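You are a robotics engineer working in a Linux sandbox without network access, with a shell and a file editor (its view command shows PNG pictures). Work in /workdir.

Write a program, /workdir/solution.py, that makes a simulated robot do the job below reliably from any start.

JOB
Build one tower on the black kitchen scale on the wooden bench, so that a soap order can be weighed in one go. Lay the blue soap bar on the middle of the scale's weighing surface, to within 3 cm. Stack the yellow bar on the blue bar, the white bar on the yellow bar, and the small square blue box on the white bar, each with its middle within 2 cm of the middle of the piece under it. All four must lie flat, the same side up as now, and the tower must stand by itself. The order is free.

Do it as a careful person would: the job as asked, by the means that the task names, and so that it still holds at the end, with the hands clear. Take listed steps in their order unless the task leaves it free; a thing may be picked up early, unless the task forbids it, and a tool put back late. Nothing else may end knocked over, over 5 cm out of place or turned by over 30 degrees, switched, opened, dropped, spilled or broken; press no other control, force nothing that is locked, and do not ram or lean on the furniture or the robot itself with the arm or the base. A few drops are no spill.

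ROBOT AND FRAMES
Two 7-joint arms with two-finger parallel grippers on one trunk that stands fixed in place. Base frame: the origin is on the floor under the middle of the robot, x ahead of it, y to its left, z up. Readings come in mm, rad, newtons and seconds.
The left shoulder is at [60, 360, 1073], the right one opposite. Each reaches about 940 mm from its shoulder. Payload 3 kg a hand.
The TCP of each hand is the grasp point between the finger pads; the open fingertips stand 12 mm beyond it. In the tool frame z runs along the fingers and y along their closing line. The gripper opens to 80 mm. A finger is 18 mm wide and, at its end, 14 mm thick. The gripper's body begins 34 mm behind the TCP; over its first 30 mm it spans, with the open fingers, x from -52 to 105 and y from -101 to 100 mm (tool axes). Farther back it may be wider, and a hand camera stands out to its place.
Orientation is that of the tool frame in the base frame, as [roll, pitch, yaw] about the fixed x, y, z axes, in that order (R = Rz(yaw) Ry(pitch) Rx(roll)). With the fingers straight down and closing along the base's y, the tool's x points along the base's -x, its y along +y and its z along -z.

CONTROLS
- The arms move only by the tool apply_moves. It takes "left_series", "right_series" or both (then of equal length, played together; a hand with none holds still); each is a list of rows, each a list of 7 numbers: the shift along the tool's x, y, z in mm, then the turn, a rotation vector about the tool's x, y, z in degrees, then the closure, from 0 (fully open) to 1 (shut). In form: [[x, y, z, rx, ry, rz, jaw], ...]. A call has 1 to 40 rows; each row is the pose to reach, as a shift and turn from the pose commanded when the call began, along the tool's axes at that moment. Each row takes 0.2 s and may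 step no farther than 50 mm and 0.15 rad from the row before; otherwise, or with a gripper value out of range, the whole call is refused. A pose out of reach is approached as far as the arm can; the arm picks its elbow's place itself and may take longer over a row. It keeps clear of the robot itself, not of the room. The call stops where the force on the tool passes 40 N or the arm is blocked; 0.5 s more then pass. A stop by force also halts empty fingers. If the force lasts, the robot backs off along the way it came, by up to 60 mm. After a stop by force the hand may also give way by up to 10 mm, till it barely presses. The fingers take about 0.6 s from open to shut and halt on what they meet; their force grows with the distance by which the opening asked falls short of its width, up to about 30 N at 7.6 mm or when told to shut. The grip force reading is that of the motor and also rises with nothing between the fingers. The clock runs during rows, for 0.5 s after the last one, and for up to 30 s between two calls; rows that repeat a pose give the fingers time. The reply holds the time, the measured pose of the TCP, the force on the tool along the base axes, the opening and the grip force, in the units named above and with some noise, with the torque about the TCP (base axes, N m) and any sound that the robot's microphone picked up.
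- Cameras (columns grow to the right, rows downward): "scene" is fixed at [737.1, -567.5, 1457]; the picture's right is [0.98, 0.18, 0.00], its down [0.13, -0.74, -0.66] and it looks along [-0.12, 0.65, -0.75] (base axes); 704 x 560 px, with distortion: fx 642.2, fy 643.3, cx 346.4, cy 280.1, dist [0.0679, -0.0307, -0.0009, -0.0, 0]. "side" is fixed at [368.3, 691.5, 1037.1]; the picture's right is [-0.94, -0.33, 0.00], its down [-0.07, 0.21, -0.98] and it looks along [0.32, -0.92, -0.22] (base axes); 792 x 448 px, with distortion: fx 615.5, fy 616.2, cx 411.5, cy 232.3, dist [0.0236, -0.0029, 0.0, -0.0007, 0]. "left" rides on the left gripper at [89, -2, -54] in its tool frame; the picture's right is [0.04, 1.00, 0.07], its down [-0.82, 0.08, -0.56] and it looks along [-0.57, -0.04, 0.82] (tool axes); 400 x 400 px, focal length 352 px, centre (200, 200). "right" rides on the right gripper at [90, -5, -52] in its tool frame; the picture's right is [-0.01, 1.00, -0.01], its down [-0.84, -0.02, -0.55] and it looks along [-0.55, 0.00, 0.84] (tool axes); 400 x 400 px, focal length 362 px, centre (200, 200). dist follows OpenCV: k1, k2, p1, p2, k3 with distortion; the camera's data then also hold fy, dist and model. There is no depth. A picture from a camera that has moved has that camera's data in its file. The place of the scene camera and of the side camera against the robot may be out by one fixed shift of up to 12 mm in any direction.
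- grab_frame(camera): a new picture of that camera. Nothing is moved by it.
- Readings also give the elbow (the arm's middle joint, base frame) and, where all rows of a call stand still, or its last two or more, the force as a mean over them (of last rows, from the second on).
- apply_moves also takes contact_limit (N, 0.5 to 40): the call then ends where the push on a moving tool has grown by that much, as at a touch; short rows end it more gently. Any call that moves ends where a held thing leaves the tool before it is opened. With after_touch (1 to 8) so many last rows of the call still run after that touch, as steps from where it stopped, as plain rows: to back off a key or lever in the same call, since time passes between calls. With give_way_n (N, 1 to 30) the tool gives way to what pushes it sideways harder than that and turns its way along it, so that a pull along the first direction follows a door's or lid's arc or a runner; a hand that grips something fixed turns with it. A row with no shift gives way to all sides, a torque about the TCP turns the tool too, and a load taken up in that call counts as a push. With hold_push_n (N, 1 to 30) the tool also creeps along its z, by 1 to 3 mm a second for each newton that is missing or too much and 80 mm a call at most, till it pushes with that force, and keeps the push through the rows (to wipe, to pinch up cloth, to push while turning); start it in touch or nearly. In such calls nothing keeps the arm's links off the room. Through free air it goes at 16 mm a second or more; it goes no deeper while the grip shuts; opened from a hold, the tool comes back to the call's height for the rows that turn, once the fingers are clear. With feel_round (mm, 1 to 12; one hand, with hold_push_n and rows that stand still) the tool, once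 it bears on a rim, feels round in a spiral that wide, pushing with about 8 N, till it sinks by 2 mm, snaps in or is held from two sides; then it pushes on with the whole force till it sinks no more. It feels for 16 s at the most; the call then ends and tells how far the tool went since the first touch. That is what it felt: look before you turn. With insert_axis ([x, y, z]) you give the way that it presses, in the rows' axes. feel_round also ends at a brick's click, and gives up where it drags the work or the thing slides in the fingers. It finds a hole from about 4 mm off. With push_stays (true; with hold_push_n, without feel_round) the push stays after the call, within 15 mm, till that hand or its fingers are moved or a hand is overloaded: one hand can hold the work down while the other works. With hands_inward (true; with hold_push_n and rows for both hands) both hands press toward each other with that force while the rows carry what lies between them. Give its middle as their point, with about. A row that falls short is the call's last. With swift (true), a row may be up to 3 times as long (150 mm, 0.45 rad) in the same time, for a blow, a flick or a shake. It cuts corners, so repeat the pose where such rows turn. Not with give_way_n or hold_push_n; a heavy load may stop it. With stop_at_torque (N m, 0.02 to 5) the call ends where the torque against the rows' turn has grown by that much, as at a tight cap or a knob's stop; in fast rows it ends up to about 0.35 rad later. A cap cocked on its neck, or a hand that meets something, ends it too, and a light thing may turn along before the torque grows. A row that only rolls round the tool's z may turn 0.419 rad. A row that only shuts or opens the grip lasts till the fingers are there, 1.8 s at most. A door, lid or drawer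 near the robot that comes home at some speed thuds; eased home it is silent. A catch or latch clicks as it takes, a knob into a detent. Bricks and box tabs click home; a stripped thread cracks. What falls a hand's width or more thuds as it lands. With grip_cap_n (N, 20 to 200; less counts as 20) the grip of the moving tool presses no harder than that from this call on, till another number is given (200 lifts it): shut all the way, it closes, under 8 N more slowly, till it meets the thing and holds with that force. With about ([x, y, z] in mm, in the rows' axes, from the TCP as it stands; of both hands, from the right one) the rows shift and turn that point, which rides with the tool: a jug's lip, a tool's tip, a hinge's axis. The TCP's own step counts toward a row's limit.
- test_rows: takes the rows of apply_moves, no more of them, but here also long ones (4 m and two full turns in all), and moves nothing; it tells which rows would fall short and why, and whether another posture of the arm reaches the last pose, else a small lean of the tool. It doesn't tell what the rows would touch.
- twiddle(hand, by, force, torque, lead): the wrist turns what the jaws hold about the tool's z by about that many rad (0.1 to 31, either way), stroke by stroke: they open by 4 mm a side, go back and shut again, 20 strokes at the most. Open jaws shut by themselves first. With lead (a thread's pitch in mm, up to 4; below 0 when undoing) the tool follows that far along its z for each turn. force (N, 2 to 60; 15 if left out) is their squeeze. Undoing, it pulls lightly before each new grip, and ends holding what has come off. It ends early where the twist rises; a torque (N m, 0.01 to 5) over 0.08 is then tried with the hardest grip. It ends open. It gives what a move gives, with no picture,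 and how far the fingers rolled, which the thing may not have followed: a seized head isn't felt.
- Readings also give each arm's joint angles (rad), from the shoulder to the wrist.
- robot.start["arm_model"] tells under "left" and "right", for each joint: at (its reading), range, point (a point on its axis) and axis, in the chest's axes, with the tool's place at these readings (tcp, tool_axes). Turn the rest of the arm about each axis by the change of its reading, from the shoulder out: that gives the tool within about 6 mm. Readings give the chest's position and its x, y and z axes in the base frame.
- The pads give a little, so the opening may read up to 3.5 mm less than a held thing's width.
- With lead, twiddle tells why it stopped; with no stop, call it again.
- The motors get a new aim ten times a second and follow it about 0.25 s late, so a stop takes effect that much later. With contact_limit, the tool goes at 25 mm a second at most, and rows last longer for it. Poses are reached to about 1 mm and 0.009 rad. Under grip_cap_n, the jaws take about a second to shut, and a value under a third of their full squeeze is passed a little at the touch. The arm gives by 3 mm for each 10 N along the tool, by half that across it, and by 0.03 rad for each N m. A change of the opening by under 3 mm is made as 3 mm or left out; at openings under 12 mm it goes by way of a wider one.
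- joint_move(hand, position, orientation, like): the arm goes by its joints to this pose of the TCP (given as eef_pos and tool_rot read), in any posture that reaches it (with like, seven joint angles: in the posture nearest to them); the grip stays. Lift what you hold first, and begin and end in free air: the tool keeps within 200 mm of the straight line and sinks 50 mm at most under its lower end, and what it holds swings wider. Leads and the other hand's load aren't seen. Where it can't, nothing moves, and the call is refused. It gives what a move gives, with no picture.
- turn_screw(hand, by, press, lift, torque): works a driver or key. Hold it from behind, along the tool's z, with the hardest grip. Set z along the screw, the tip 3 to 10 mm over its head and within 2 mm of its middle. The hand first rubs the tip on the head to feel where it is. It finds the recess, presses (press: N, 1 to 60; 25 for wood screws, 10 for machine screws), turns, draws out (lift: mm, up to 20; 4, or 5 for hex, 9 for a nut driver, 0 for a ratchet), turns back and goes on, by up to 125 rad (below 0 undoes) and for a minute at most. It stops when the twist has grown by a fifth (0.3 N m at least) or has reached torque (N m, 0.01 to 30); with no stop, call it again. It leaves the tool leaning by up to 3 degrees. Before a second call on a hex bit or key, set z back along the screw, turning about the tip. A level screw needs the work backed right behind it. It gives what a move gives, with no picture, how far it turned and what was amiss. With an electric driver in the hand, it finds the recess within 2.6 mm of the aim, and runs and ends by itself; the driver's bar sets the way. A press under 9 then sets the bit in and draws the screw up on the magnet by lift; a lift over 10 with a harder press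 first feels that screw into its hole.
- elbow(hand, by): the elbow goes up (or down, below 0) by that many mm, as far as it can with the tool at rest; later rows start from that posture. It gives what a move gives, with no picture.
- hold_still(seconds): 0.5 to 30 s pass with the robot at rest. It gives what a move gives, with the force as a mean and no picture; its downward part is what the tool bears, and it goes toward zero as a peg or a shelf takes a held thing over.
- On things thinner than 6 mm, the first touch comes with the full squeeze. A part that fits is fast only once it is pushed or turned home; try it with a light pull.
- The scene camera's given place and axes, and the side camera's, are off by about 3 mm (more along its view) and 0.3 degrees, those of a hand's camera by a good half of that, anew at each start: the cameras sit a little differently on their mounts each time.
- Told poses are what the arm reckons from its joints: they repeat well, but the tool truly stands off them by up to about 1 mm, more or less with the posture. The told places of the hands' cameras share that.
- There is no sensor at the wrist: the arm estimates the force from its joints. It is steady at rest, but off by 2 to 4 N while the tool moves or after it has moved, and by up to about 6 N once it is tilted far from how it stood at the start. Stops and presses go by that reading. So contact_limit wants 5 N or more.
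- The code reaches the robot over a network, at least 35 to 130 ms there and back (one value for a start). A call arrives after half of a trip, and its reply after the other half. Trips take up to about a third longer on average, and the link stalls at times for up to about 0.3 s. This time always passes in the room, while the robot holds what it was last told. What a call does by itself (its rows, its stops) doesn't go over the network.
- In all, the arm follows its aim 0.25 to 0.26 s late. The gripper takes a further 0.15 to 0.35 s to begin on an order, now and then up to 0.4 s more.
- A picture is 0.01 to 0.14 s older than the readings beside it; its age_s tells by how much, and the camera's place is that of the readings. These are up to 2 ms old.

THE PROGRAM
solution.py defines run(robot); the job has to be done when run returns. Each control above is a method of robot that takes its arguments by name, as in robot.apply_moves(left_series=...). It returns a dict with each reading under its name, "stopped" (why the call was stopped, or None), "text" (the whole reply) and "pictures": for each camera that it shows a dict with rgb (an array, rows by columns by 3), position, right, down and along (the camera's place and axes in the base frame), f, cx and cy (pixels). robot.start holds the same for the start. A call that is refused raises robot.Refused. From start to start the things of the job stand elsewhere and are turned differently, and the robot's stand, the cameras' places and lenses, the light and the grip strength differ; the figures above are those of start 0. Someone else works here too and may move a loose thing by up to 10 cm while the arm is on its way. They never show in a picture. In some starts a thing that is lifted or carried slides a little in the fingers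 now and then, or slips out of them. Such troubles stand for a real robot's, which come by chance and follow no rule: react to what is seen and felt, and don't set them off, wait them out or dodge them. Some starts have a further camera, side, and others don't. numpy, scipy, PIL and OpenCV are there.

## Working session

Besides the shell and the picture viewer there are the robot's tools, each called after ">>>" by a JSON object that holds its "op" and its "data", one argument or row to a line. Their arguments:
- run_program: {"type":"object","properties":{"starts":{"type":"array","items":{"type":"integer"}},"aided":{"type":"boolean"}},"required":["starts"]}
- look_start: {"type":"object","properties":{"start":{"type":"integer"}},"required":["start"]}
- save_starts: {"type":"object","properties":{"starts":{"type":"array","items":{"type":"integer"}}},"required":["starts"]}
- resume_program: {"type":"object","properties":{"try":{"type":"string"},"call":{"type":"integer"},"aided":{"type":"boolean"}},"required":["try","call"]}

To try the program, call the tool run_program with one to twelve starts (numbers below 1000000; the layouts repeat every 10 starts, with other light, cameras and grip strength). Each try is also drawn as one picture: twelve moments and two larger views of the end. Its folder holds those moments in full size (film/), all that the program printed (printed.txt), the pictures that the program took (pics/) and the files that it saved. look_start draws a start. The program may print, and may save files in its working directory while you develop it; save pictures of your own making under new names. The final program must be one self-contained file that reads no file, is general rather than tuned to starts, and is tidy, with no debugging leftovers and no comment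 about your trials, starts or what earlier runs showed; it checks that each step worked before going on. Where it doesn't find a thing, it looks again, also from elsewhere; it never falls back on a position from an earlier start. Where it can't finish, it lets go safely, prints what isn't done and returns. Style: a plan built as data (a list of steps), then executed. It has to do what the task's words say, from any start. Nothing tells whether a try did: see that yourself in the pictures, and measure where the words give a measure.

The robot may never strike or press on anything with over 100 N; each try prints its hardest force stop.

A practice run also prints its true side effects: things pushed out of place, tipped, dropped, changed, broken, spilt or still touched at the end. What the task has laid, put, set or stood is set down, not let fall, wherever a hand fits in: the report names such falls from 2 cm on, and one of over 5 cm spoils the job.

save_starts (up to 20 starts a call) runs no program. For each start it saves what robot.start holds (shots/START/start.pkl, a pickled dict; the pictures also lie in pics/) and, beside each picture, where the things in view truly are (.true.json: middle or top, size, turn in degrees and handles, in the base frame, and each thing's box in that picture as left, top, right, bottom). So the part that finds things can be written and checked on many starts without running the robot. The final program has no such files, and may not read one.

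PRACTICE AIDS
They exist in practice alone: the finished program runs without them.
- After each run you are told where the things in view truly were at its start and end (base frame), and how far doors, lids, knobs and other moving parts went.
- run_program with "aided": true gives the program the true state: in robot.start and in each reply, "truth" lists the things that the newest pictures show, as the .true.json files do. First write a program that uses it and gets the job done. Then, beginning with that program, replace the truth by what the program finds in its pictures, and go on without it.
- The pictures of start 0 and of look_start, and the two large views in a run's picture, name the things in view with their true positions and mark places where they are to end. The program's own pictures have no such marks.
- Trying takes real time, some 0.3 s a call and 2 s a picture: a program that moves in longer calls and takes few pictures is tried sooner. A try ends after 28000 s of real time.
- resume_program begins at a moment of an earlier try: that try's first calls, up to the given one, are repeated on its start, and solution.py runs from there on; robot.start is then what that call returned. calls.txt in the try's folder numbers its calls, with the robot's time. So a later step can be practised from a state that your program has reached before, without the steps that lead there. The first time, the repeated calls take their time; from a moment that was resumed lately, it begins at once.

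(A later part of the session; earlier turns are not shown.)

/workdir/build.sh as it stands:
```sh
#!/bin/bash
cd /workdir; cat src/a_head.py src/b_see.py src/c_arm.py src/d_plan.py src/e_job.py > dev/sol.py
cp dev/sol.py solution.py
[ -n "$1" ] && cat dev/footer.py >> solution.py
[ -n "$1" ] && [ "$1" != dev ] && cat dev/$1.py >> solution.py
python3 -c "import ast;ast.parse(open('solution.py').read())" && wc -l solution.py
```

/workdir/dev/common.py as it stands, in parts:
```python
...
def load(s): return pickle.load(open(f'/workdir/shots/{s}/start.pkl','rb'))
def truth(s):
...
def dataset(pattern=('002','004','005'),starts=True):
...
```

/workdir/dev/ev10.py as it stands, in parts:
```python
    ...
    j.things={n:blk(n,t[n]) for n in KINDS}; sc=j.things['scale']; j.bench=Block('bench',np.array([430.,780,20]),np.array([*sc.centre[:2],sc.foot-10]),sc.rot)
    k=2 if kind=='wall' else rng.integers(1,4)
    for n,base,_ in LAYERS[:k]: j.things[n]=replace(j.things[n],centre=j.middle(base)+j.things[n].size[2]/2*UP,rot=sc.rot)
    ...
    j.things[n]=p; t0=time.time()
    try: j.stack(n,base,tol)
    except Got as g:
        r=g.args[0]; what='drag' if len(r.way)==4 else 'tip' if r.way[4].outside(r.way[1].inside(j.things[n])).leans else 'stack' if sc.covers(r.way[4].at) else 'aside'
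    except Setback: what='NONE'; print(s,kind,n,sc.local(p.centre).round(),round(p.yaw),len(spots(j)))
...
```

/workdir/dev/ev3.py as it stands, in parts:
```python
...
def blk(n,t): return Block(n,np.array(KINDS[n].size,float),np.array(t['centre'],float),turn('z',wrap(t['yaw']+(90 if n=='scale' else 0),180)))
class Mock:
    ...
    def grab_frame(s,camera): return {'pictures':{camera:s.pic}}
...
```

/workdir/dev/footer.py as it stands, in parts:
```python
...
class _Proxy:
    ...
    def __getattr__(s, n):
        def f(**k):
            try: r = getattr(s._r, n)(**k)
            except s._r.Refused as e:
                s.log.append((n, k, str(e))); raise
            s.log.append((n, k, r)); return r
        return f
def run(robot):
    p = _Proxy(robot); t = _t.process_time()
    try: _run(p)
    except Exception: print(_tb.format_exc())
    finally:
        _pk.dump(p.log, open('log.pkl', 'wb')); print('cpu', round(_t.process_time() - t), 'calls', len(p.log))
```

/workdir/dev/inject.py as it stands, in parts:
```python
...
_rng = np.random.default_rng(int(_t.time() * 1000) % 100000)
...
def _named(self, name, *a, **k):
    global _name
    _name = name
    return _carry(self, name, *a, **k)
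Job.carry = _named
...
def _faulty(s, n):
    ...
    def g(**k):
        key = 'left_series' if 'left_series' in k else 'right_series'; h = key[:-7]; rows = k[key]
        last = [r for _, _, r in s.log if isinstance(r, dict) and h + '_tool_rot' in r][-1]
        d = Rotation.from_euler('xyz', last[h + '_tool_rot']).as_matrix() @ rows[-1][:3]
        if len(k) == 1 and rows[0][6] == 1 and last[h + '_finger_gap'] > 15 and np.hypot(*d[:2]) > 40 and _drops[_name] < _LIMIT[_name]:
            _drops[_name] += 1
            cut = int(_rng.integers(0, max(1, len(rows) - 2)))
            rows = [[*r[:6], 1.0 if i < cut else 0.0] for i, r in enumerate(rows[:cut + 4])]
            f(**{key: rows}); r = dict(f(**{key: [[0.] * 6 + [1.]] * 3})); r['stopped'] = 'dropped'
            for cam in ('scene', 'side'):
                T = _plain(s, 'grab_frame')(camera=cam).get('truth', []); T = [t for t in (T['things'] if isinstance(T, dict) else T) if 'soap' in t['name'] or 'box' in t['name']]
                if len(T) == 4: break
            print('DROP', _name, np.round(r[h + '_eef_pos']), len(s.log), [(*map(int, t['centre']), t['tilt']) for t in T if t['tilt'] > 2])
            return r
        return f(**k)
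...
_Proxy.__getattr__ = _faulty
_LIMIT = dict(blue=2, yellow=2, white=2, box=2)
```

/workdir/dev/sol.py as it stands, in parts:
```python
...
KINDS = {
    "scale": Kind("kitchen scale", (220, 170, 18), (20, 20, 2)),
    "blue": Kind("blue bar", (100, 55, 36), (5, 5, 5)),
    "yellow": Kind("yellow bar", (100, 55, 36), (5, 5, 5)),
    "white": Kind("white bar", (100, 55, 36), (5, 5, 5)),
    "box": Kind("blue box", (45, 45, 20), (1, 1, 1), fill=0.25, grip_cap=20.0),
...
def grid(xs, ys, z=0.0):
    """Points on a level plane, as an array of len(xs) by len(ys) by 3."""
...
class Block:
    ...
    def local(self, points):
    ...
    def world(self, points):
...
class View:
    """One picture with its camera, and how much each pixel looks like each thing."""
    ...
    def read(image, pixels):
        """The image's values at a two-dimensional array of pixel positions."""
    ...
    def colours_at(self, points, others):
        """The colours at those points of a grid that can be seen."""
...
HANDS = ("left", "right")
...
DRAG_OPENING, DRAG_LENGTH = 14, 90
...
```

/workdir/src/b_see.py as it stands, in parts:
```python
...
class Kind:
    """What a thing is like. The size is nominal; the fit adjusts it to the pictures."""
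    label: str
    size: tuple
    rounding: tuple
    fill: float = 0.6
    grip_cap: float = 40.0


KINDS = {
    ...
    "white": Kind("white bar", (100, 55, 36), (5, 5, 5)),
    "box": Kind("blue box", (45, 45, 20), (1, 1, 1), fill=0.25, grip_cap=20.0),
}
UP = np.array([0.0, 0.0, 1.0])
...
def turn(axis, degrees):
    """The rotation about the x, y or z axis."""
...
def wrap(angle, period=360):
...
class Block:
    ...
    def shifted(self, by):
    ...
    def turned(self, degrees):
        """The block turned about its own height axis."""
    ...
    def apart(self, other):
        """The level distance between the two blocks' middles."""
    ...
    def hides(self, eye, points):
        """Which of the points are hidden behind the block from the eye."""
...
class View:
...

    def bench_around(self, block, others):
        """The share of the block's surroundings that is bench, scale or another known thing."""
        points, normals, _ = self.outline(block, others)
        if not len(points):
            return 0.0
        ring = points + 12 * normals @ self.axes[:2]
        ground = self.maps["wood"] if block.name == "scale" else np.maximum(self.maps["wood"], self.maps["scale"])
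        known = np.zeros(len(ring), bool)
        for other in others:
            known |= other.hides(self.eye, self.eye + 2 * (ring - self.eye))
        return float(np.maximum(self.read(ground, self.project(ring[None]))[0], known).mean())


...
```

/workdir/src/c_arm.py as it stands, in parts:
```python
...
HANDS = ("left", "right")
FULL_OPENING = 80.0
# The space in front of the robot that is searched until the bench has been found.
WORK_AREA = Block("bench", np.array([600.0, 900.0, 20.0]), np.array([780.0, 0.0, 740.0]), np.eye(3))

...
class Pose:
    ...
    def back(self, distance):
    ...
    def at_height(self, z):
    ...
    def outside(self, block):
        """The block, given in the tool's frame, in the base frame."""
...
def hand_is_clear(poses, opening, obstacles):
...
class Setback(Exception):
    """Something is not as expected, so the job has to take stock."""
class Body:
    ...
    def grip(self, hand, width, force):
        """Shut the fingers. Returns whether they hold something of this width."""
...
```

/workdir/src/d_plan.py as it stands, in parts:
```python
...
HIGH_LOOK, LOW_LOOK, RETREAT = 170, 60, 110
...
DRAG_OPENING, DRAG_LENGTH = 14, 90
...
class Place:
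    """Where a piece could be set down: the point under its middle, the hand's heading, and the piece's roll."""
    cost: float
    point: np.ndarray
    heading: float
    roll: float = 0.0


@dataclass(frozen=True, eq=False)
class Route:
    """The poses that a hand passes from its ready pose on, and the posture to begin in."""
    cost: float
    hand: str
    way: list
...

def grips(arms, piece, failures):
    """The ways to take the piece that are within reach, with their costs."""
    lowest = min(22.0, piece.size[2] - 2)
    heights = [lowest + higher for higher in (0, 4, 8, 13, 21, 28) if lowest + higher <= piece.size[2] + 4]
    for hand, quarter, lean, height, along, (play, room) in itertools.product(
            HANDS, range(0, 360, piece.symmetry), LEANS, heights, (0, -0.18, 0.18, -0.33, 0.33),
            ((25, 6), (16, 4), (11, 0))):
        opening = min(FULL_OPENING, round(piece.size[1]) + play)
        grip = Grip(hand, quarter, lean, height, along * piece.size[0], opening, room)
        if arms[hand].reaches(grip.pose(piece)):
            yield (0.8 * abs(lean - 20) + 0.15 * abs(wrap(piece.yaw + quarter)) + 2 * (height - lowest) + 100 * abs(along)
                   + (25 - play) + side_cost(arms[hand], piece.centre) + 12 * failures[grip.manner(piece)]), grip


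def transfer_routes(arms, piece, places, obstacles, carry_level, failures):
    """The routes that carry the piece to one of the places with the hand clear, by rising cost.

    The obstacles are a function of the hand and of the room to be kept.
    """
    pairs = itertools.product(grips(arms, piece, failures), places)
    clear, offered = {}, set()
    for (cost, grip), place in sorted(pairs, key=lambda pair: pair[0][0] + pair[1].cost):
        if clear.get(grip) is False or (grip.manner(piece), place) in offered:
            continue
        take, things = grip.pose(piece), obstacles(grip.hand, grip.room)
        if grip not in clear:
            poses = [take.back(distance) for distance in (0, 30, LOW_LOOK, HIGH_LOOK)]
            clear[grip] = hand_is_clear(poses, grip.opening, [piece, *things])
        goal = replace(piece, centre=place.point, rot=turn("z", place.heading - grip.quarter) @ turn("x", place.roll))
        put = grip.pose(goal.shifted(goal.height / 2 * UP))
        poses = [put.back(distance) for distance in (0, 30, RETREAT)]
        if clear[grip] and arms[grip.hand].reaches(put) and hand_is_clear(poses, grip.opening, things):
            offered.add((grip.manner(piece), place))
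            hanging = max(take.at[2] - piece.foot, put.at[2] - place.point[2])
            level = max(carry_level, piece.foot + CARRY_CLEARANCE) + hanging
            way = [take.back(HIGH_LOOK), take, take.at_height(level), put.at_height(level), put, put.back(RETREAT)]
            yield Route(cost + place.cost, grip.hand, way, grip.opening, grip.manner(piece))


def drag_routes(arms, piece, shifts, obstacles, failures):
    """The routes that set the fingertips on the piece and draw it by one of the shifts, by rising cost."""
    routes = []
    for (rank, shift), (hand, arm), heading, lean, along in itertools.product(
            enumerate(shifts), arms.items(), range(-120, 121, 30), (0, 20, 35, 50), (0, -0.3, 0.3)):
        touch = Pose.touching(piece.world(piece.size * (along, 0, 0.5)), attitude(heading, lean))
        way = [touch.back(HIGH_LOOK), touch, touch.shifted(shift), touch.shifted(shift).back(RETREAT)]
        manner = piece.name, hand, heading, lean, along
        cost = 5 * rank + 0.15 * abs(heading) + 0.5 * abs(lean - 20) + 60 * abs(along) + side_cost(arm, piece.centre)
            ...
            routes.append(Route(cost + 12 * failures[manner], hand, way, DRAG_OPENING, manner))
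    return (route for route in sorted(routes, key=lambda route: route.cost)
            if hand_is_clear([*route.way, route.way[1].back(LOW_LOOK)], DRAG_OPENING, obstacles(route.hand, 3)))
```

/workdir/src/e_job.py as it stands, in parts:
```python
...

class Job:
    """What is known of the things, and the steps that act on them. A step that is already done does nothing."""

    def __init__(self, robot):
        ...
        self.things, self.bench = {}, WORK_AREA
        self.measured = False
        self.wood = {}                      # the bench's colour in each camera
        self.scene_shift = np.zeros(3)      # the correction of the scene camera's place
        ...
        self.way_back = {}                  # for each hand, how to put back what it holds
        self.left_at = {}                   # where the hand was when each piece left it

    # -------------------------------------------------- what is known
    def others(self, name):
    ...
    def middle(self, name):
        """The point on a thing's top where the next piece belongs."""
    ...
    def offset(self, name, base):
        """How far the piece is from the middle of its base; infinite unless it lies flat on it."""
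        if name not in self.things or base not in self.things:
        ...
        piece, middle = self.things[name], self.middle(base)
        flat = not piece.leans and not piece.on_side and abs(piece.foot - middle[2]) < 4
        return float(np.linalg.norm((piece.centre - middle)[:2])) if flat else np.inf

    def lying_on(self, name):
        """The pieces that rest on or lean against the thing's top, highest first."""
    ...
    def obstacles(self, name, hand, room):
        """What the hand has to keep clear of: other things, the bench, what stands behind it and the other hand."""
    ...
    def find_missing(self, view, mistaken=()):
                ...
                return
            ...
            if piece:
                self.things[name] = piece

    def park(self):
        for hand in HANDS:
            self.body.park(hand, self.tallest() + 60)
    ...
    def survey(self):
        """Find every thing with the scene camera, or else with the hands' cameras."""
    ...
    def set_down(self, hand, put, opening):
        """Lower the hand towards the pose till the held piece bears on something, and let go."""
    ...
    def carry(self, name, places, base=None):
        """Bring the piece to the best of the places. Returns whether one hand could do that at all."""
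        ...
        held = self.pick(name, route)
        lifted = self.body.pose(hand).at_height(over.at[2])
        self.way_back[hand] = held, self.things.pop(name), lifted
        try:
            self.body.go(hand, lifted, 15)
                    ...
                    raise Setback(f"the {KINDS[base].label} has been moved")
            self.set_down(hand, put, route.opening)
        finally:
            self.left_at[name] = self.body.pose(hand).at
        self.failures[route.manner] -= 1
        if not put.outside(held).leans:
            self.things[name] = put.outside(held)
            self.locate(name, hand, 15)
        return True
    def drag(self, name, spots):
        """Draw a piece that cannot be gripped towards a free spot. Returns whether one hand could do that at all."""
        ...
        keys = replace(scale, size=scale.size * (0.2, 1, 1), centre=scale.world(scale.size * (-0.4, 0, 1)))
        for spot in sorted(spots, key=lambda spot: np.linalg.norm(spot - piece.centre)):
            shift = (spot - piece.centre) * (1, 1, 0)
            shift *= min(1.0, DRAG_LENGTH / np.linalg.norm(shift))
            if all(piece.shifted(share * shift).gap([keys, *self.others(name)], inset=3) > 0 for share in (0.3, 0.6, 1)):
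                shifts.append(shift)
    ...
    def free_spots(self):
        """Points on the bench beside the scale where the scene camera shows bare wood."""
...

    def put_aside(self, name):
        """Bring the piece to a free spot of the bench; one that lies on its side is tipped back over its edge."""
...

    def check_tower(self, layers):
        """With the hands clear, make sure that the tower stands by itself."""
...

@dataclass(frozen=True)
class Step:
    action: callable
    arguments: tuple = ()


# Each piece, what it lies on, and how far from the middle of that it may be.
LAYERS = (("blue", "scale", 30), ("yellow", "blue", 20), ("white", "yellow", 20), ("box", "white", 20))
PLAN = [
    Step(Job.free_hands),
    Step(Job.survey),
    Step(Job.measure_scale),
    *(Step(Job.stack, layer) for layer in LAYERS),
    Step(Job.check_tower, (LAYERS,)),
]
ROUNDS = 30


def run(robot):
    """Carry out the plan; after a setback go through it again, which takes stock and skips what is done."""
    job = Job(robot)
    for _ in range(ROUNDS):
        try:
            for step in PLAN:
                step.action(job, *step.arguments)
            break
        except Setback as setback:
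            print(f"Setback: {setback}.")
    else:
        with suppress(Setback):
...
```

```bash
cd /workdir; python3 - <<'E'
def sub(f,a,b):
    s=open(f).read(); assert s.count(a)==1,(f,a,s.count(a)); open(f,'w').write(s.replace(a,b))
E='src/e_job.py'
sub(E,'''        for spot in sorted(spots, key=lambda spot: np.linalg.norm(spot - piece.centre)):
            shift = (spot - piece.centre) * (1, 1, 0)
            shift *= min(1.0, DRAG_LENGTH / np.linalg.norm(shift))
''','''        along, across, _ = scale.local(piece.centre)
        sideways = [scale.world(np.array([along, np.copysign(200, across), 0]))] if abs(across) < 150 else []
        for spot in sorted(spots, key=lambda spot: np.linalg.norm(spot - piece.centre)) + sideways:
            shift = (spot - piece.centre) * (1, 1, 0)
            shift *= min(1.0, DRAG_LENGTH / np.linalg.norm(shift))
''')
open('dev/inject.py','a').write('''
import builtins as _b
_seen = Counter()
def print(*a):
    t = ' '.join(map(str, a)); _seen[t] += 1
    if 'slipped' in t: return
    if _seen[t] > 5: raise RuntimeError('stuck')
    _b.print(t.replace('Setback: the ', '- '))
_drag = Job.drag
def _told(self, name, spots):
    _b.print('drag', name, np.round(self.things[name].centre)); return _drag(self, name, spots)
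Job.drag = _told
''')
sub('dev/inject.py',"cut = int(_rng.integers(0, max(1, len(rows) - 2)))","cut = max(0, len(rows) - int(_rng.integers(4, 9)))")
sub('dev/footer.py',"s.log.append((n, k, r)); return r","s.log.append((n, k, r if n == 'grab_frame' else {a: b for a, b in r.items() if a != 'pictures'})); return r")
sub('dev/footer.py',"print(_tb.format_exc())","print(_tb.format_exc()[-700:])")
E
./build.sh inject
```

```text
1311 solution.py
```

>>> {"op": "run_program", "data": {
  "starts": [1,3,6,9],
  "aided": true
}}

```text
start 1: the program ran to its end; ended at 661 s after 366 calls; force stops 0; side effects: packet tipped; laundry soap bar was let fall 4 cm into its place; picture: runs/015_start1/film.png
truly, at the start (base frame, mm): laundry soap bar middle [636.0, -212.0, 776.0], turned 178.0 degrees; kitchen scale pan top [785.0, -50.0, 776.0], turned -92.0 degrees; laundry soap bar middle [678.0, 147.0, 776.0], turned 178.0 degrees; laundry soap bar middle [794.0, -240.0, 776.0], turned -152.0 degrees; laundry blue box middle [583.0, 231.0, 768.0], turned 125.0 degrees; kitchen scale tare button middle [679.0, -101.0, 777.0], slid to -0.0 (shut 0.0, open 2.0); kitchen scale middle [767.0, -49.0, 767.0], turned -92.0 degrees
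truly, at the end (base frame, mm): laundry soap bar middle [790.0, -51.0, 794.0], turned 179.0 degrees; kitchen scale pan top [785.0, -50.0, 776.0], turned -92.0 degrees; laundry soap bar middle [788.0, -51.0, 830.0], turned 179.0 degrees; laundry soap bar middle [788.0, -52.0, 866.0], turned 178.0 degrees; laundry blue box middle [787.0, -52.0, 894.0], turned -2.0 degrees; kitchen scale tare button middle [679.0, -101.0, 777.0], slid to -0.0 (shut 0.0, open 2.0)
truly, parts that move: kitchen scale tare button slides from 0 (shut) to 2 (open) mm: -0 at the start, -0 to -0 on the way, -0 at the end
DROP blue [749. -90. 838.] 30 [(717, -162, 784, 20)]
- blue bar is not where it was expected.
DROP blue [786. -49. 849.] 55 []
DROP yellow [768. -17. 855.] 94 []
DROP yellow [760. -33. 856.] 111 []
DROP white [786. -69. 890.] 165 []
drag white [ 786. -116.  795.]
- white bar had to be moved aside first.
DROP white [749. -67. 903.] 199 []
- yellow bar had to be moved aside first.
drag white [ 770. -115.  795.]
- white bar had to be moved aside first.
DROP box [788. -52. 923.] 315 [(764, 19, 786, 180)]
DROP box [785. -41. 922.] 338 [(783, -27, 894, 180)]
The blue bar lies 2 mm from its place on the kitchen scale.
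The yellow bar lies 0 mm from its place on the blue bar.
The white bar lies 0 mm from its place on the yellow bar.
The blue box lies 1 mm from its place on the white bar.
cpu 57 calls 367

start 3: the program ran to its end; ended at 643 s after 350 calls; force stops 0; side effects: packet was dropped, not set down; picture: runs/015_start3/film.png
truly, at the start (base frame, mm): laundry soap bar middle [654.0, -164.0, 769.0], turned -176.0 degrees; kitchen scale pan top [810.0, 8.0, 769.0], turned -86.0 degrees; laundry soap bar middle [660.0, 177.0, 769.0], turned -176.0 degrees; laundry soap bar middle [864.0, -151.0, 769.0], turned -146.0 degrees; laundry blue box middle [582.0, 329.0, 761.0], turned 123.0 degrees; kitchen scale tare button middle [711.0, -55.0, 770.0], slid to -0.0 (shut 0.0, open 2.0); kitchen scale middle [792.0, 6.0, 760.0], turned -86.0 degrees
truly, at the end (base frame, mm): laundry soap bar middle [815.0, 10.0, 787.0], turned -177.0 degrees; kitchen scale pan top [810.0, 8.0, 769.0], turned -86.0 degrees; laundry soap bar middle [814.0, 8.0, 823.0], turned -176.0 degrees; laundry soap bar middle [814.0, 6.0, 859.0], turned -177.0 degrees; laundry blue box middle [812.0, 7.0, 887.0], turned -177.0 degrees
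truly, parts that move: kitchen scale tare button slides from 0 (shut) to 2 (open) mm: -0 at the start, -0 to -0 on the way, -0 at the end
DROP blue [812.   8. 830.] 30 []
DROP blue [812.   8. 830.] 47 []
DROP yellow [812.   9. 848.] 86 [(776, 75, 796, 90)]
DROP yellow [676. 152. 876.] 104 [(720, 147, 778, 90)]
- yellow bar had to be moved aside first.
DROP white [811.   8. 882.] 164 [(812, 11, 823, 180)]
drag white [834. -66. 787.]
- white bar had to be moved aside first.
DROP white [778.   5. 896.] 198 [(812, 12, 823, 180)]
- yellow bar had to be moved aside first.
drag white [804. -58. 787.]
- white bar had to be moved aside first.
DROP box [789.  38. 916.] 299 [(814, 8, 823, 180)]
DROP box [794.  22. 915.] 317 [(814, 8, 823, 180)]
The blue bar lies 3 mm from its place on the kitchen scale.
The yellow bar lies 2 mm from its place on the blue bar.
The white bar lies 0 mm from its place on the yellow bar.
The blue box lies 1 mm from its place on the white bar.
cpu 53 calls 351

start 6: the program ran to its end; ended at 619 s after 354 calls; force stops 0; side effects: packet was dropped, not set down; soap was dropped, not set down; picture: runs/015_start6/film.png
truly, at the start (base frame, mm): laundry soap bar middle [631.0, -278.0, 762.0], turned 177.0 degrees; kitchen scale pan top [761.0, -86.0, 762.0], turned -93.0 degrees; laundry soap bar middle [598.0, 84.0, 762.0], turned 177.0 degrees; laundry soap bar middle [811.0, -276.0, 762.0], turned -153.0 degrees; laundry blue box middle [581.0, 193.0, 754.0], turned -45.0 degrees; kitchen scale tare button middle [654.0, -135.0, 763.0], slid to -0.0 (shut 0.0, open 2.0); kitchen scale middle [743.0, -85.0, 753.0], turned -93.0 degrees
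truly, at the end (base frame, mm): laundry soap bar middle [765.0, -89.0, 780.0], turned 177.0 degrees; kitchen scale pan top [761.0, -86.0, 762.0], turned -94.0 degrees; laundry soap bar middle [762.0, -90.0, 816.0], turned 177.0 degrees; laundry soap bar middle [763.0, -91.0, 852.0], turned 178.0 degrees; laundry blue box middle [762.0, -93.0, 880.0], turned -1.0 degrees; kitchen scale tare button middle [654.0, -134.0, 763.0], slid to -0.0 (shut 0.0, open 2.0)
truly, parts that move: kitchen scale tare button slides from 0 (shut) to 2 (open) mm: -0 at the start, -0 to -0 on the way, -0 at the end
DROP blue [763. -89. 821.] 30 []
DROP blue [763. -88. 823.] 47 []
DROP yellow [764. -90. 841.] 86 [(708, -16, 789, 90)]
- yellow bar is not where it was expected.
- yellow bar is not where it was expected.
DROP yellow [ 605. -233.  864.] 133 [(638, -193, 771, 90)]
- yellow bar had to be moved aside first.
DROP white [ 768. -111.  876.] 193 []
drag white [ 774. -153.  780.]
- white bar had to be moved aside first.
DROP white [ 720. -142.  889.] 266 []
DROP box [740. -59. 908.] 305 []
DROP box [753. -93. 912.] 327 []
The blue bar lies 9 mm from its place on the kitchen scale.
The yellow bar lies 6 mm from its place on the blue bar.
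The white bar lies 1 mm from its place on the yellow bar.
The blue box lies 2 mm from its place on the white bar.
cpu 50 calls 355

start 9: the program ran to its end; ended at 695 s after 362 calls; force stops 0; side effects: none; picture: runs/015_start9/film.png
truly, at the start (base frame, mm): laundry soap bar middle [572.0, -152.0, 773.0], turned -179.0 degrees; kitchen scale pan top [761.0, -22.0, 773.0], turned -89.0 degrees; laundry soap bar middle [640.0, 156.0, 773.0], turned -179.0 degrees; laundry soap bar middle [828.0, -178.0, 773.0], turned -149.0 degrees; laundry blue box middle [561.0, 278.0, 765.0], turned 144.0 degrees; kitchen scale tare button middle [658.0, -79.0, 774.0], slid to -0.0 (shut 0.0, open 2.0); kitchen scale middle [743.0, -22.0, 764.0], turned -89.0 degrees
truly, at the end (base frame, mm): laundry soap bar middle [762.0, -18.0, 791.0], turned -178.0 degrees; kitchen scale pan top [761.0, -22.0, 773.0], turned -89.0 degrees; laundry soap bar middle [761.0, -20.0, 827.0], turned -178.0 degrees; laundry soap bar middle [763.0, -21.0, 863.0], turned -179.0 degrees; laundry blue box middle [760.0, -20.0, 891.0], turned -178.0 degrees
truly, parts that move: kitchen scale tare button slides from 0 (shut) to 2 (open) mm: -0 at the start, -0 to 1.1 on the way, -0 at the end
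DROP blue [714. -53. 833.] 30 [(664, -91, 792, 4)]
DROP blue [762. -21. 834.] 47 []
DROP yellow [728.  28. 851.] 86 [(703, 115, 782, 90)]
DROP yellow [ 632. -194.  874.] 104 []
DROP white [768. -38. 888.] 157 []
drag white [793. -97. 791.]
- white bar had to be moved aside first.
DROP white [742. -20. 900.] 191 [(765, -84, 800, 90)]
drag white [765. -81. 801.]
- white bar had to be moved aside first.
DROP box [601. 218. 918.] 276 [(763, -21, 863, 180)]
DROP box [741.  11. 919.] 294 [(763, -21, 863, 180)]
- blue box is not where it was expected.
- blue box is not where it was expected.
- blue box is not where it was expected.
- blue box is not where it was expected.
The blue bar lies 1 mm from its place on the kitchen scale.
The yellow bar lies 1 mm from its place on the blue bar.
The white bar lies 1 mm from its place on the yellow bar.
The blue box lies 1 mm from its place on the white bar.
cpu 86 calls 363
```

```bash
cd /workdir/dev; python3 - <<'E'
import pickle,cv2,numpy as np
ims=[]
for s,i0,i1 in ((1,305,367),(3,290,351),(9,294,363)):
    L=pickle.load(open(f'/workdir/runs/015_start{s}/log.pkl','rb')); row=[]; last=None
    for i in range(i0,i1):
        n,k,r=L[i]
        if isinstance(r,str): continue
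        T=r.get('truth',[]); T=T['things'] if isinstance(T,dict) else T
        b=[(t['centre'],t['tilt']) for t in T if 'blue box' in t['name']]
        if b and b!=last: print(s,i,b); last=b
        if 'grip_cap_n' in k: print(s,i,'grip')
        if n=='grab_frame' and k['camera'] in('left','right') and len(row)<6:
            im=cv2.resize(r['pictures'][k['camera']]['rgb'][...,::-1],(260,260)); cv2.putText(im,f'{s} {i}',(3,14),0,.5,(0,255,0)); row.append(im)
    while len(row)<6: row.append(row[0]*0)
    ims.append(np.hstack(row))
cv2.imwrite('z.png',np.vstack(ims))
E
```

```text
1 305 [([583.0, 231.0, 768.0], 0)]
1 310 [([585.0, 229.0, 768.0], 0)]
1 310 grip
1 311 [([584.0, 229.0, 914.0], 0)]
1 312 [([764.0, 19.0, 786.0], 180)]
1 333 [([767.0, 19.0, 786.0], 180)]
1 333 grip
1 334 [([766.0, 20.0, 914.0], 180)]
1 335 [([783.0, -27.0, 894.0], 180)]
1 351 [([784.0, -26.0, 894.0], 180)]
1 351 grip
1 352 [([784.0, -26.0, 914.0], 180)]
1 353 [([786.0, -52.0, 915.0], 180)]
1 356 [([787.0, -52.0, 901.0], 180)]
1 357 [([787.0, -51.0, 894.0], 180)]
1 358 [([786.0, -51.0, 894.0], 180)]
1 359 [([787.0, -52.0, 894.0], 180)]
3 290 [([582.0, 329.0, 761.0], 0)]
3 294 [([583.0, 329.0, 761.0], 0)]
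3 294 grip
3 295 [([583.0, 329.0, 906.0], 0)]
3 296 [([758.0, 82.0, 779.0], 0)]
3 312 [([759.0, 81.0, 779.0], 0)]
3 312 grip
3 313 [([758.0, 82.0, 906.0], 0)]
3 314 [([772.0, 63.0, 779.0], 0)]
3 335 [([773.0, 63.0, 779.0], 0)]
3 335 grip
3 336 [([773.0, 62.0, 906.0], 0)]
3 337 [([812.0, 8.0, 907.0], 0)]
3 339 [([813.0, 7.0, 907.0], 0)]
3 340 [([813.0, 8.0, 893.0], 0)]
3 341 [([813.0, 7.0, 887.0], 0)]
3 342 [([812.0, 7.0, 887.0], 0)]
9 294 [([720.0, 43.0, 783.0], 0)]
9 347 [([719.0, 42.0, 783.0], 0)]
9 347 grip
9 348 [([718.0, 42.0, 911.0], 0)]
9 349 [([761.0, -20.0, 911.0], 0)]
9 351 [([760.0, -20.0, 911.0], 1)]
9 352 [([760.0, -21.0, 898.0], 0)]
9 353 [([760.0, -20.0, 891.0], 0)]
9 354 [([760.0, -21.0, 891.0], 0)]
9 355 [([760.0, -20.0, 891.0], 0)]
```

View /workdir/dev/z.png

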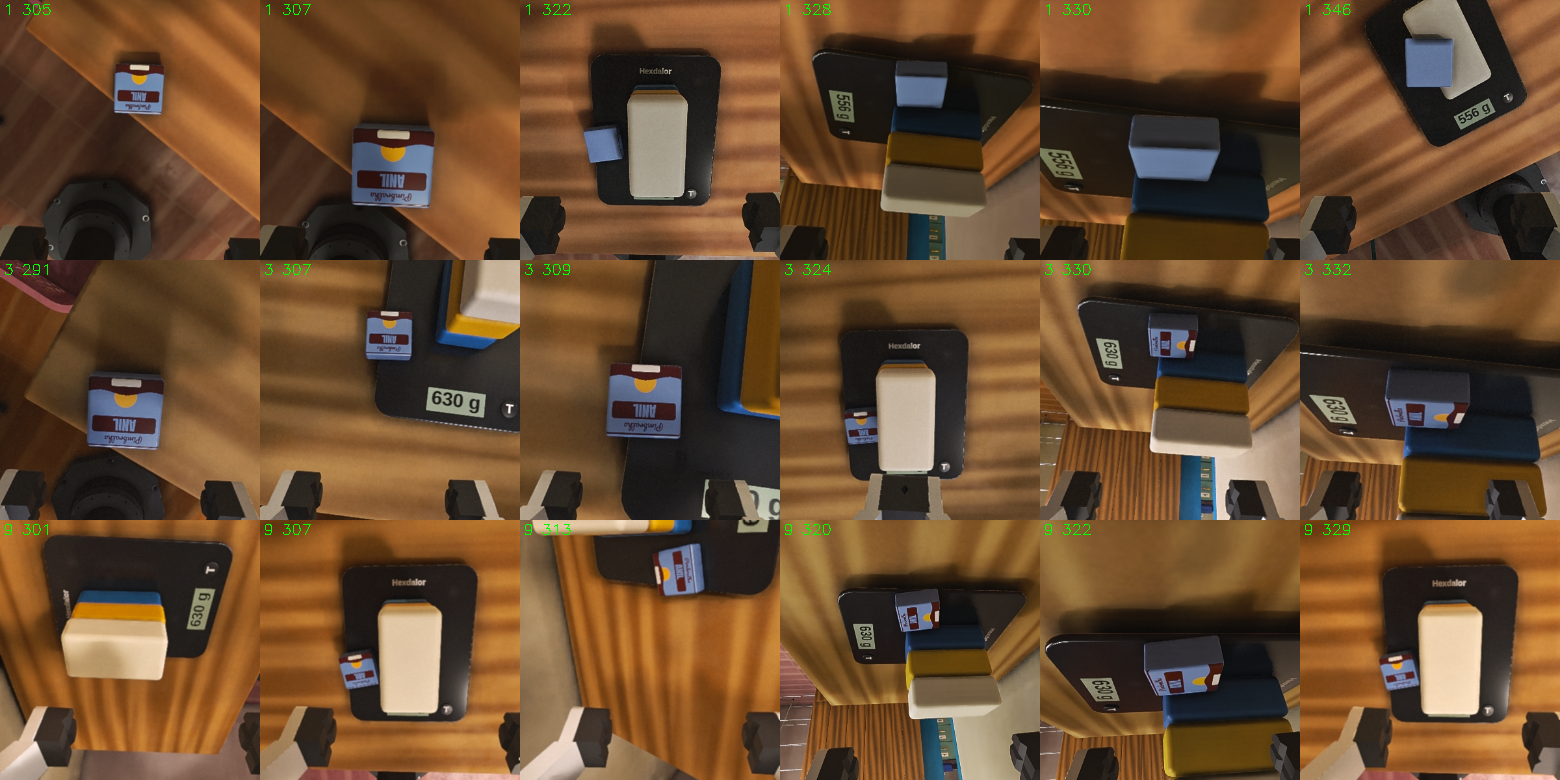

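```bash
cd /workdir/dev; cat > pr.py <<'E'
from ev3 import *
import glob
def contrast(v,b):
    c=v.colours_at(b.world(grid(np.linspace(-.38,.38,15),np.linspace(-.38,.38,15),.5)*b.size),())
    if len(c)<150: return None
    lo,hi=np.percentile(c[:,2],[10,80]); return 1-(lo+12)/(hi+12)
A={0:[],180:[]}
for d in dataset(pattern=('004','005'),starts=False):
    if d['cam'] in HANDS and 'box' in d['tag']:
        v=View(d['pic']); c=contrast(v,blk('box',d['W']['box']))
        if c is not None: A[0].append(c)
for p in glob.glob('/workdir/runs/015*/log.pkl'):
    for n,k,r in pickle.load(open(p,'rb')):
        if n=='grab_frame' and k['camera'] in HANDS:
            T=r['truth']; T=T['things'] if isinstance(T,dict) else T
            for t in T:
                if 'blue box' in t['name'] and t['tilt'] in A:
                    c=contrast(View(r['pictures'][k['camera']]),blk('box',t))
                    if c is not None: A[t['tilt']].append(c)
print(np.sort(A[0])[:12],len(A[0]),np.median(A[0])); print(np.sort(A[180]))
print(Counter((n,t['tilt'],tuple(t['size'])) for s in range(113) for n,t in truth(s).items() if n in KINDS))
E
python3 pr.py
```

```text
[0.03 0.4  0.42 0.44 0.44 0.46 0.47 0.47 0.47 0.48 0.49 0.49] 83 0.5787269962535606
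[0.03 0.11 0.14 0.17 0.2  0.51]
Counter({('blue', 0, (100.0, 55.0, 36.0)): 113, ('yellow', 0, (100.0, 55.0, 36.0)): 113, ('white', 0, (100.0, 55.0, 36.0)): 113, ('box', 0, (45.0, 45.0, 20.0)): 113, ('scale', 0, (170.0, 220.0, 18.0)): 110})
```

```bash
cd /workdir; python3 - <<'E'
def sub(f,a,b):
    s=open(f).read(); assert s.count(a)==1,(f,a,s.count(a)); open(f,'w').write(s.replace(a,b))
def between(f,a,b,new):
    s=open(f).read(); i=s.index(a); j=s.index(b,i) if b else len(s); open(f,'w').write(s[:i]+new+s[j:])
B,C,D,E='src/b_see.py','src/c_arm.py','src/d_plan.py','src/e_job.py'
sub(B,'    grip_cap: float = 40.0\n','    grip_cap: float = 40.0\n    printed: bool = False\n')
sub(B,'grip_cap=20.0)','grip_cap=20.0, printed=True)')
sub(B,'''    def bench_around(self''','''    def shows_print(self, block, others):
        """Whether the block's upper face is printed or plain; None if that is not clear."""
        ticks = np.linspace(-0.33, 0.33, 15)
        levels = self.colours_at(block.world(grid(ticks, ticks, 0.5) * block.size), others)[:, 2] + 12
        if len(levels) < 180:
            return None
        contrast = 1 - np.percentile(levels, 10) / np.percentile(levels, 80)
        return None if 0.22 < contrast < 0.35 else bool(contrast > 0.3)

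    def bench_around(self''')
sub(D,'''the hand's heading, and the piece's roll."""''','''the hand's heading, and how the piece is tipped."""''')
sub(D,'''    roll: float = 0.0
''','''    roll: float = 0.0
    pitch: float = 0.0

    def goal(self, piece, quarter):
        rot = turn("z", self.heading) @ turn("y", self.pitch) @ turn("z", -quarter) @ turn("x", self.roll)
        piece = replace(piece, centre=self.point, rot=rot)
        return piece.shifted(piece.height / 2 * UP)
''')
sub(D,'''        goal = replace(piece, centre=place.point, rot=turn("z", place.heading - grip.quarter) @ turn("x", place.roll))
        put = grip.pose(goal.shifted(goal.height / 2 * UP))
''','''        put = grip.pose(place.goal(piece, grip.quarter))
''')
sub(D,'''            poses = [take.back(distance) for distance in (0, 30, LOW_LOOK, HIGH_LOOK)]
            clear[grip] = hand_is_clear(poses, grip.opening, [piece, *things])
''','''            clear[grip] = can_approach(take, grip.opening, piece, things) and hand_is_clear([take], grip.opening, [piece])
''')
sub(D,'''def grips(arms''','''def can_approach(pose, opening, piece, obstacles):
    """Whether the hand can come to the pose along its fingers, with the piece in sight of its camera."""
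    poses = [pose.back(distance) for distance in (0, 30, LOW_LOOK, HIGH_LOOK)]
    eye = poses[-1].at + pose.rot @ CAMERA
    return not any(block.hides(eye, piece.centre) for block in obstacles) and hand_is_clear(poses, opening, obstacles)


def grips(arms''')
between(D,'    return (route for route in sorted(routes',None,'''    for route in sorted(routes, key=lambda route: route.cost):
        things = obstacles(route.hand, 3)
        if can_approach(route.way[1], DRAG_OPENING, piece, things) and hand_is_clear(route.way[2:], DRAG_OPENING, things):
            yield route
''')
sub(C,'FULL_OPENING = 80.0\n','FULL_OPENING = 80.0\nCAMERA = np.array([90.0, 0.0, -53.0])\n')
sub(E,'''class Job:
''','''@dataclass
class History:
    """What has happened to a piece."""
    has_fallen: bool = False
    laid: bool = False              # it was set down when it last left the hand
    left_at: np.ndarray = None      # where the hand was then
    top_then: np.ndarray = None     # which way its top side faced then
    print_up: bool = None           # whether its top side is the printed one
    upside_down: bool = False

    def top_side(self, piece):
        return piece.rot[:, 1] if piece.on_side else piece.rot[:, 2] * (-1 if self.upside_down else 1)

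    def facing_top(self, piece):
        """The piece on its side, with its width axis towards its top side: it has rolled away from the hand."""
        if self.left_at is None:
            return piece
        facing = 200 * self.top_then + self.top_then[2] * (piece.centre - self.left_at)
        return piece if facing @ piece.rot[:, 1] > 0 else piece.turned(180)

    def note_print(self, print_up):
        if self.print_up is None:
            self.print_up = print_up
        elif print_up is not None and self.has_fallen:
            self.upside_down = print_up != self.print_up


class Job:
''')
sub(E,'''        self.left_at = {}                   # where the hand was when each piece left it
''','')
sub(E,'''        self.measured = False
''','''        self.history = {name: History() for name in KINDS}
        self.measured = False
''')
sub(E,'''            self.things[name] = piece
            if piece.apart(known)''','''            self.things[name] = piece
            if KINDS[name].printed and not piece.on_side:
                self.history[name].note_print(view.shows_print(piece, others))
            if piece.apart(known)''')
sub(E,'''        lifted = self.body.pose(hand).at_height(over.at[2])
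        self.way_back[hand] = held, self.things.pop(name), lifted
''','''        lifted, history = self.body.pose(hand).at_height(over.at[2]), self.history[name]
        self.way_back[hand], history.laid = (held, self.things.pop(name), lifted), False
''')
sub(E,'''            self.set_down(hand, put, route.opening)
        finally:
            self.left_at[name] = self.body.pose(hand).at
''','''            self.set_down(hand, put, route.opening)
            history.laid = True
        finally:
            pose = self.body.pose(hand)
            history.left_at, history.top_then = pose.at, history.top_side(pose.outside(held))
            history.has_fallen |= not history.laid
''')
between(E,'    def put_aside(','    def check_tower(','''    def places_aside(self, piece, spots):
        """The places at the spots. A piece with the wrong side up is tipped past its edge there, if that can be done."""
        yaw, places = wrap(self.things["scale"].yaw, 180), []
        for spot, about in itertools.product(spots, (0, 180)):
            crowding = sum(max(0.0, 170 - np.linalg.norm(spot - other.centre)) for other in self.others(piece.name))
            cost = spot[0] / 8 + abs(spot[1] - piece.centre[1]) / 16 + crowding / 4 + about / 9
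            places.append(Place(cost, spot, yaw + about))
        balance = np.degrees(np.arctan2(piece.size[1], piece.size[2]))
        if piece.on_side:
            tips = [{"roll": balance + 5}]
        else:
            tips = [{"pitch": way * (balance + 10)} for way in (-1, 1) if self.history[piece.name].upside_down]
        return [replace(place, cost=place.cost - 200, **tip) for place in places for tip in tips] + places

    def put_aside(self, name, spared=("scale",)):
        """Bring the piece to a free spot of the bench; if need be, first clear away neighbours that are not spared."""
        piece, spots = self.things[name], self.free_spots()
        if piece.on_side:
            piece = self.things[name] = self.history[name].facing_top(piece)
            self.history[name].upside_down = False
        if self.carry(name, self.places_aside(piece, spots)) or not piece.on_side and self.drag(name, spots):
            self.survey()
            return
        near = [other for other in self.others(name) if other.name not in spared and other.apart(piece) < 160]
        if not near:
            self.mistaken.append(self.things.pop(name))
            raise Setback(f"no way was found to move the {KINDS[name].label}")
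        highest = max(near, key=lambda other: other.top).name
        self.put_aside(highest, (*spared, name))
        self.put_aside(name, (*spared, highest))

    def right_pieces(self):
        """Turn back a piece that has fallen on its side or upside down."""
        for piece in sorted(self.things.values(), key=lambda thing: -thing.top):
            if piece.on_side or self.history[piece.name].upside_down:
                self.put_aside((*self.lying_on(piece.name), piece)[0].name)
                raise Setback(f"the {KINDS[piece.name].label} had the wrong side up")

    def stack(self, name, base, tolerance):
        """Lay the piece on the middle of the base, well within the tolerance."""
        if self.offset(name, base) < tolerance / 2 and self.history[name].laid:
            return
        yaw = wrap(self.things[base].yaw, 180)
        places = [Place(abs(skew) / 2, self.middle(base), yaw + skew) for skew in (0, 15, -15, 30, -30, 50, -50, 180)]
        in_the_way = [piece.name for below in (name, base) for piece in self.lying_on(below) if piece.name != name]
        if in_the_way or not self.carry(name, places, base):
            first = (*in_the_way, name)[0]
            self.put_aside(first)
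            raise Setback(f"the {KINDS[first].label} had to be moved aside first")
        self.survey()
        if self.offset(name, base) >= tolerance / 2:
            raise Setback(f"the {KINDS[name].label} does not lie well")

''')
sub(E,'''        flat = not piece.leans and not piece.on_side and abs(piece.foot - middle[2]) < 4
        return float(np.linalg.norm((piece.centre - middle)[:2])) if flat else np.inf
''','''        if piece.leans or piece.on_side or self.history[name].upside_down or abs(piece.foot - middle[2]) > 4:
            return np.inf
        return float(np.linalg.norm((piece.centre - middle)[:2]))
''')
sub(E,'infinite unless it lies flat on it."""','infinite unless it lies flat on it, right side up."""')
sub(E,'''    Step(Job.measure_scale),
''','''    Step(Job.measure_scale),
    Step(Job.right_pieces),
''')
sub('dev/inject.py',"_LIMIT = dict(blue=2, yellow=2, white=2, box=2)","_LIMIT = dict(blue=0, yellow=1, white=1, box=4)")
sub('dev/inject.py',"    _name = name\n","    _name = name if len(a) > 1 else 'blue'\n")
open('dev/inject.py','a').write('''
_check = Job.check_tower
def _end(self, layers):
    _check(self, layers); T = self.robot.grab_frame(camera='scene').get('truth', [])
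    _b.print('TILTS', [t['tilt'] for t in (T['things'] if isinstance(T, dict) else T) if 'tilt' in t])
PLAN[-1] = Step(_end, (LAYERS,))
''')
E
./build.sh inject; cd dev; sed -i "s/try: j.stack(n,base,tol)/j.history[n].upside_down=kind=='flip'\n    try: j.right_pieces(); j.stack(n,base,tol)/; s/k=2 if kind=='wall' else/k=2 if kind=='wall' else 3 if kind=='flip' else/; s/what='drag' if/what='other' if r.manner[0]!=n else 'drag' if/" ev10.py; (timeout 550 python3 ev10.py 0 flat,side 3 > o1.txt 2>&1 &  timeout 550 python3 ev10.py 1 wall,flip,wall 3 > o2.txt 2>&1; wait); cat o1.txt o2.txt
```

```text
1397 solution.py
[(('flat', 'drag'), 7), (('flat', 'other'), 1), (('flat', 'stack'), 22), (('side', 'other'), 15), (('side', 'tip'), 15)] [2.23 4.92 8.05]
2 wall white [151. -96.   9.] 28 7
[(('flip', 'drag'), 3), (('flip', 'other'), 4), (('flip', 'tip'), 23), (('wall', 'NONE'), 1), (('wall', 'drag'), 2), (('wall', 'stack'), 57)] [0.72 2.03 3.4 ]
```

```bash
cd /workdir; sed -i 's/other.apart(piece) < 160/other.apart(piece) < 200/' src/e_job.py; ./build.sh inject
```

```text
1397 solution.py
```

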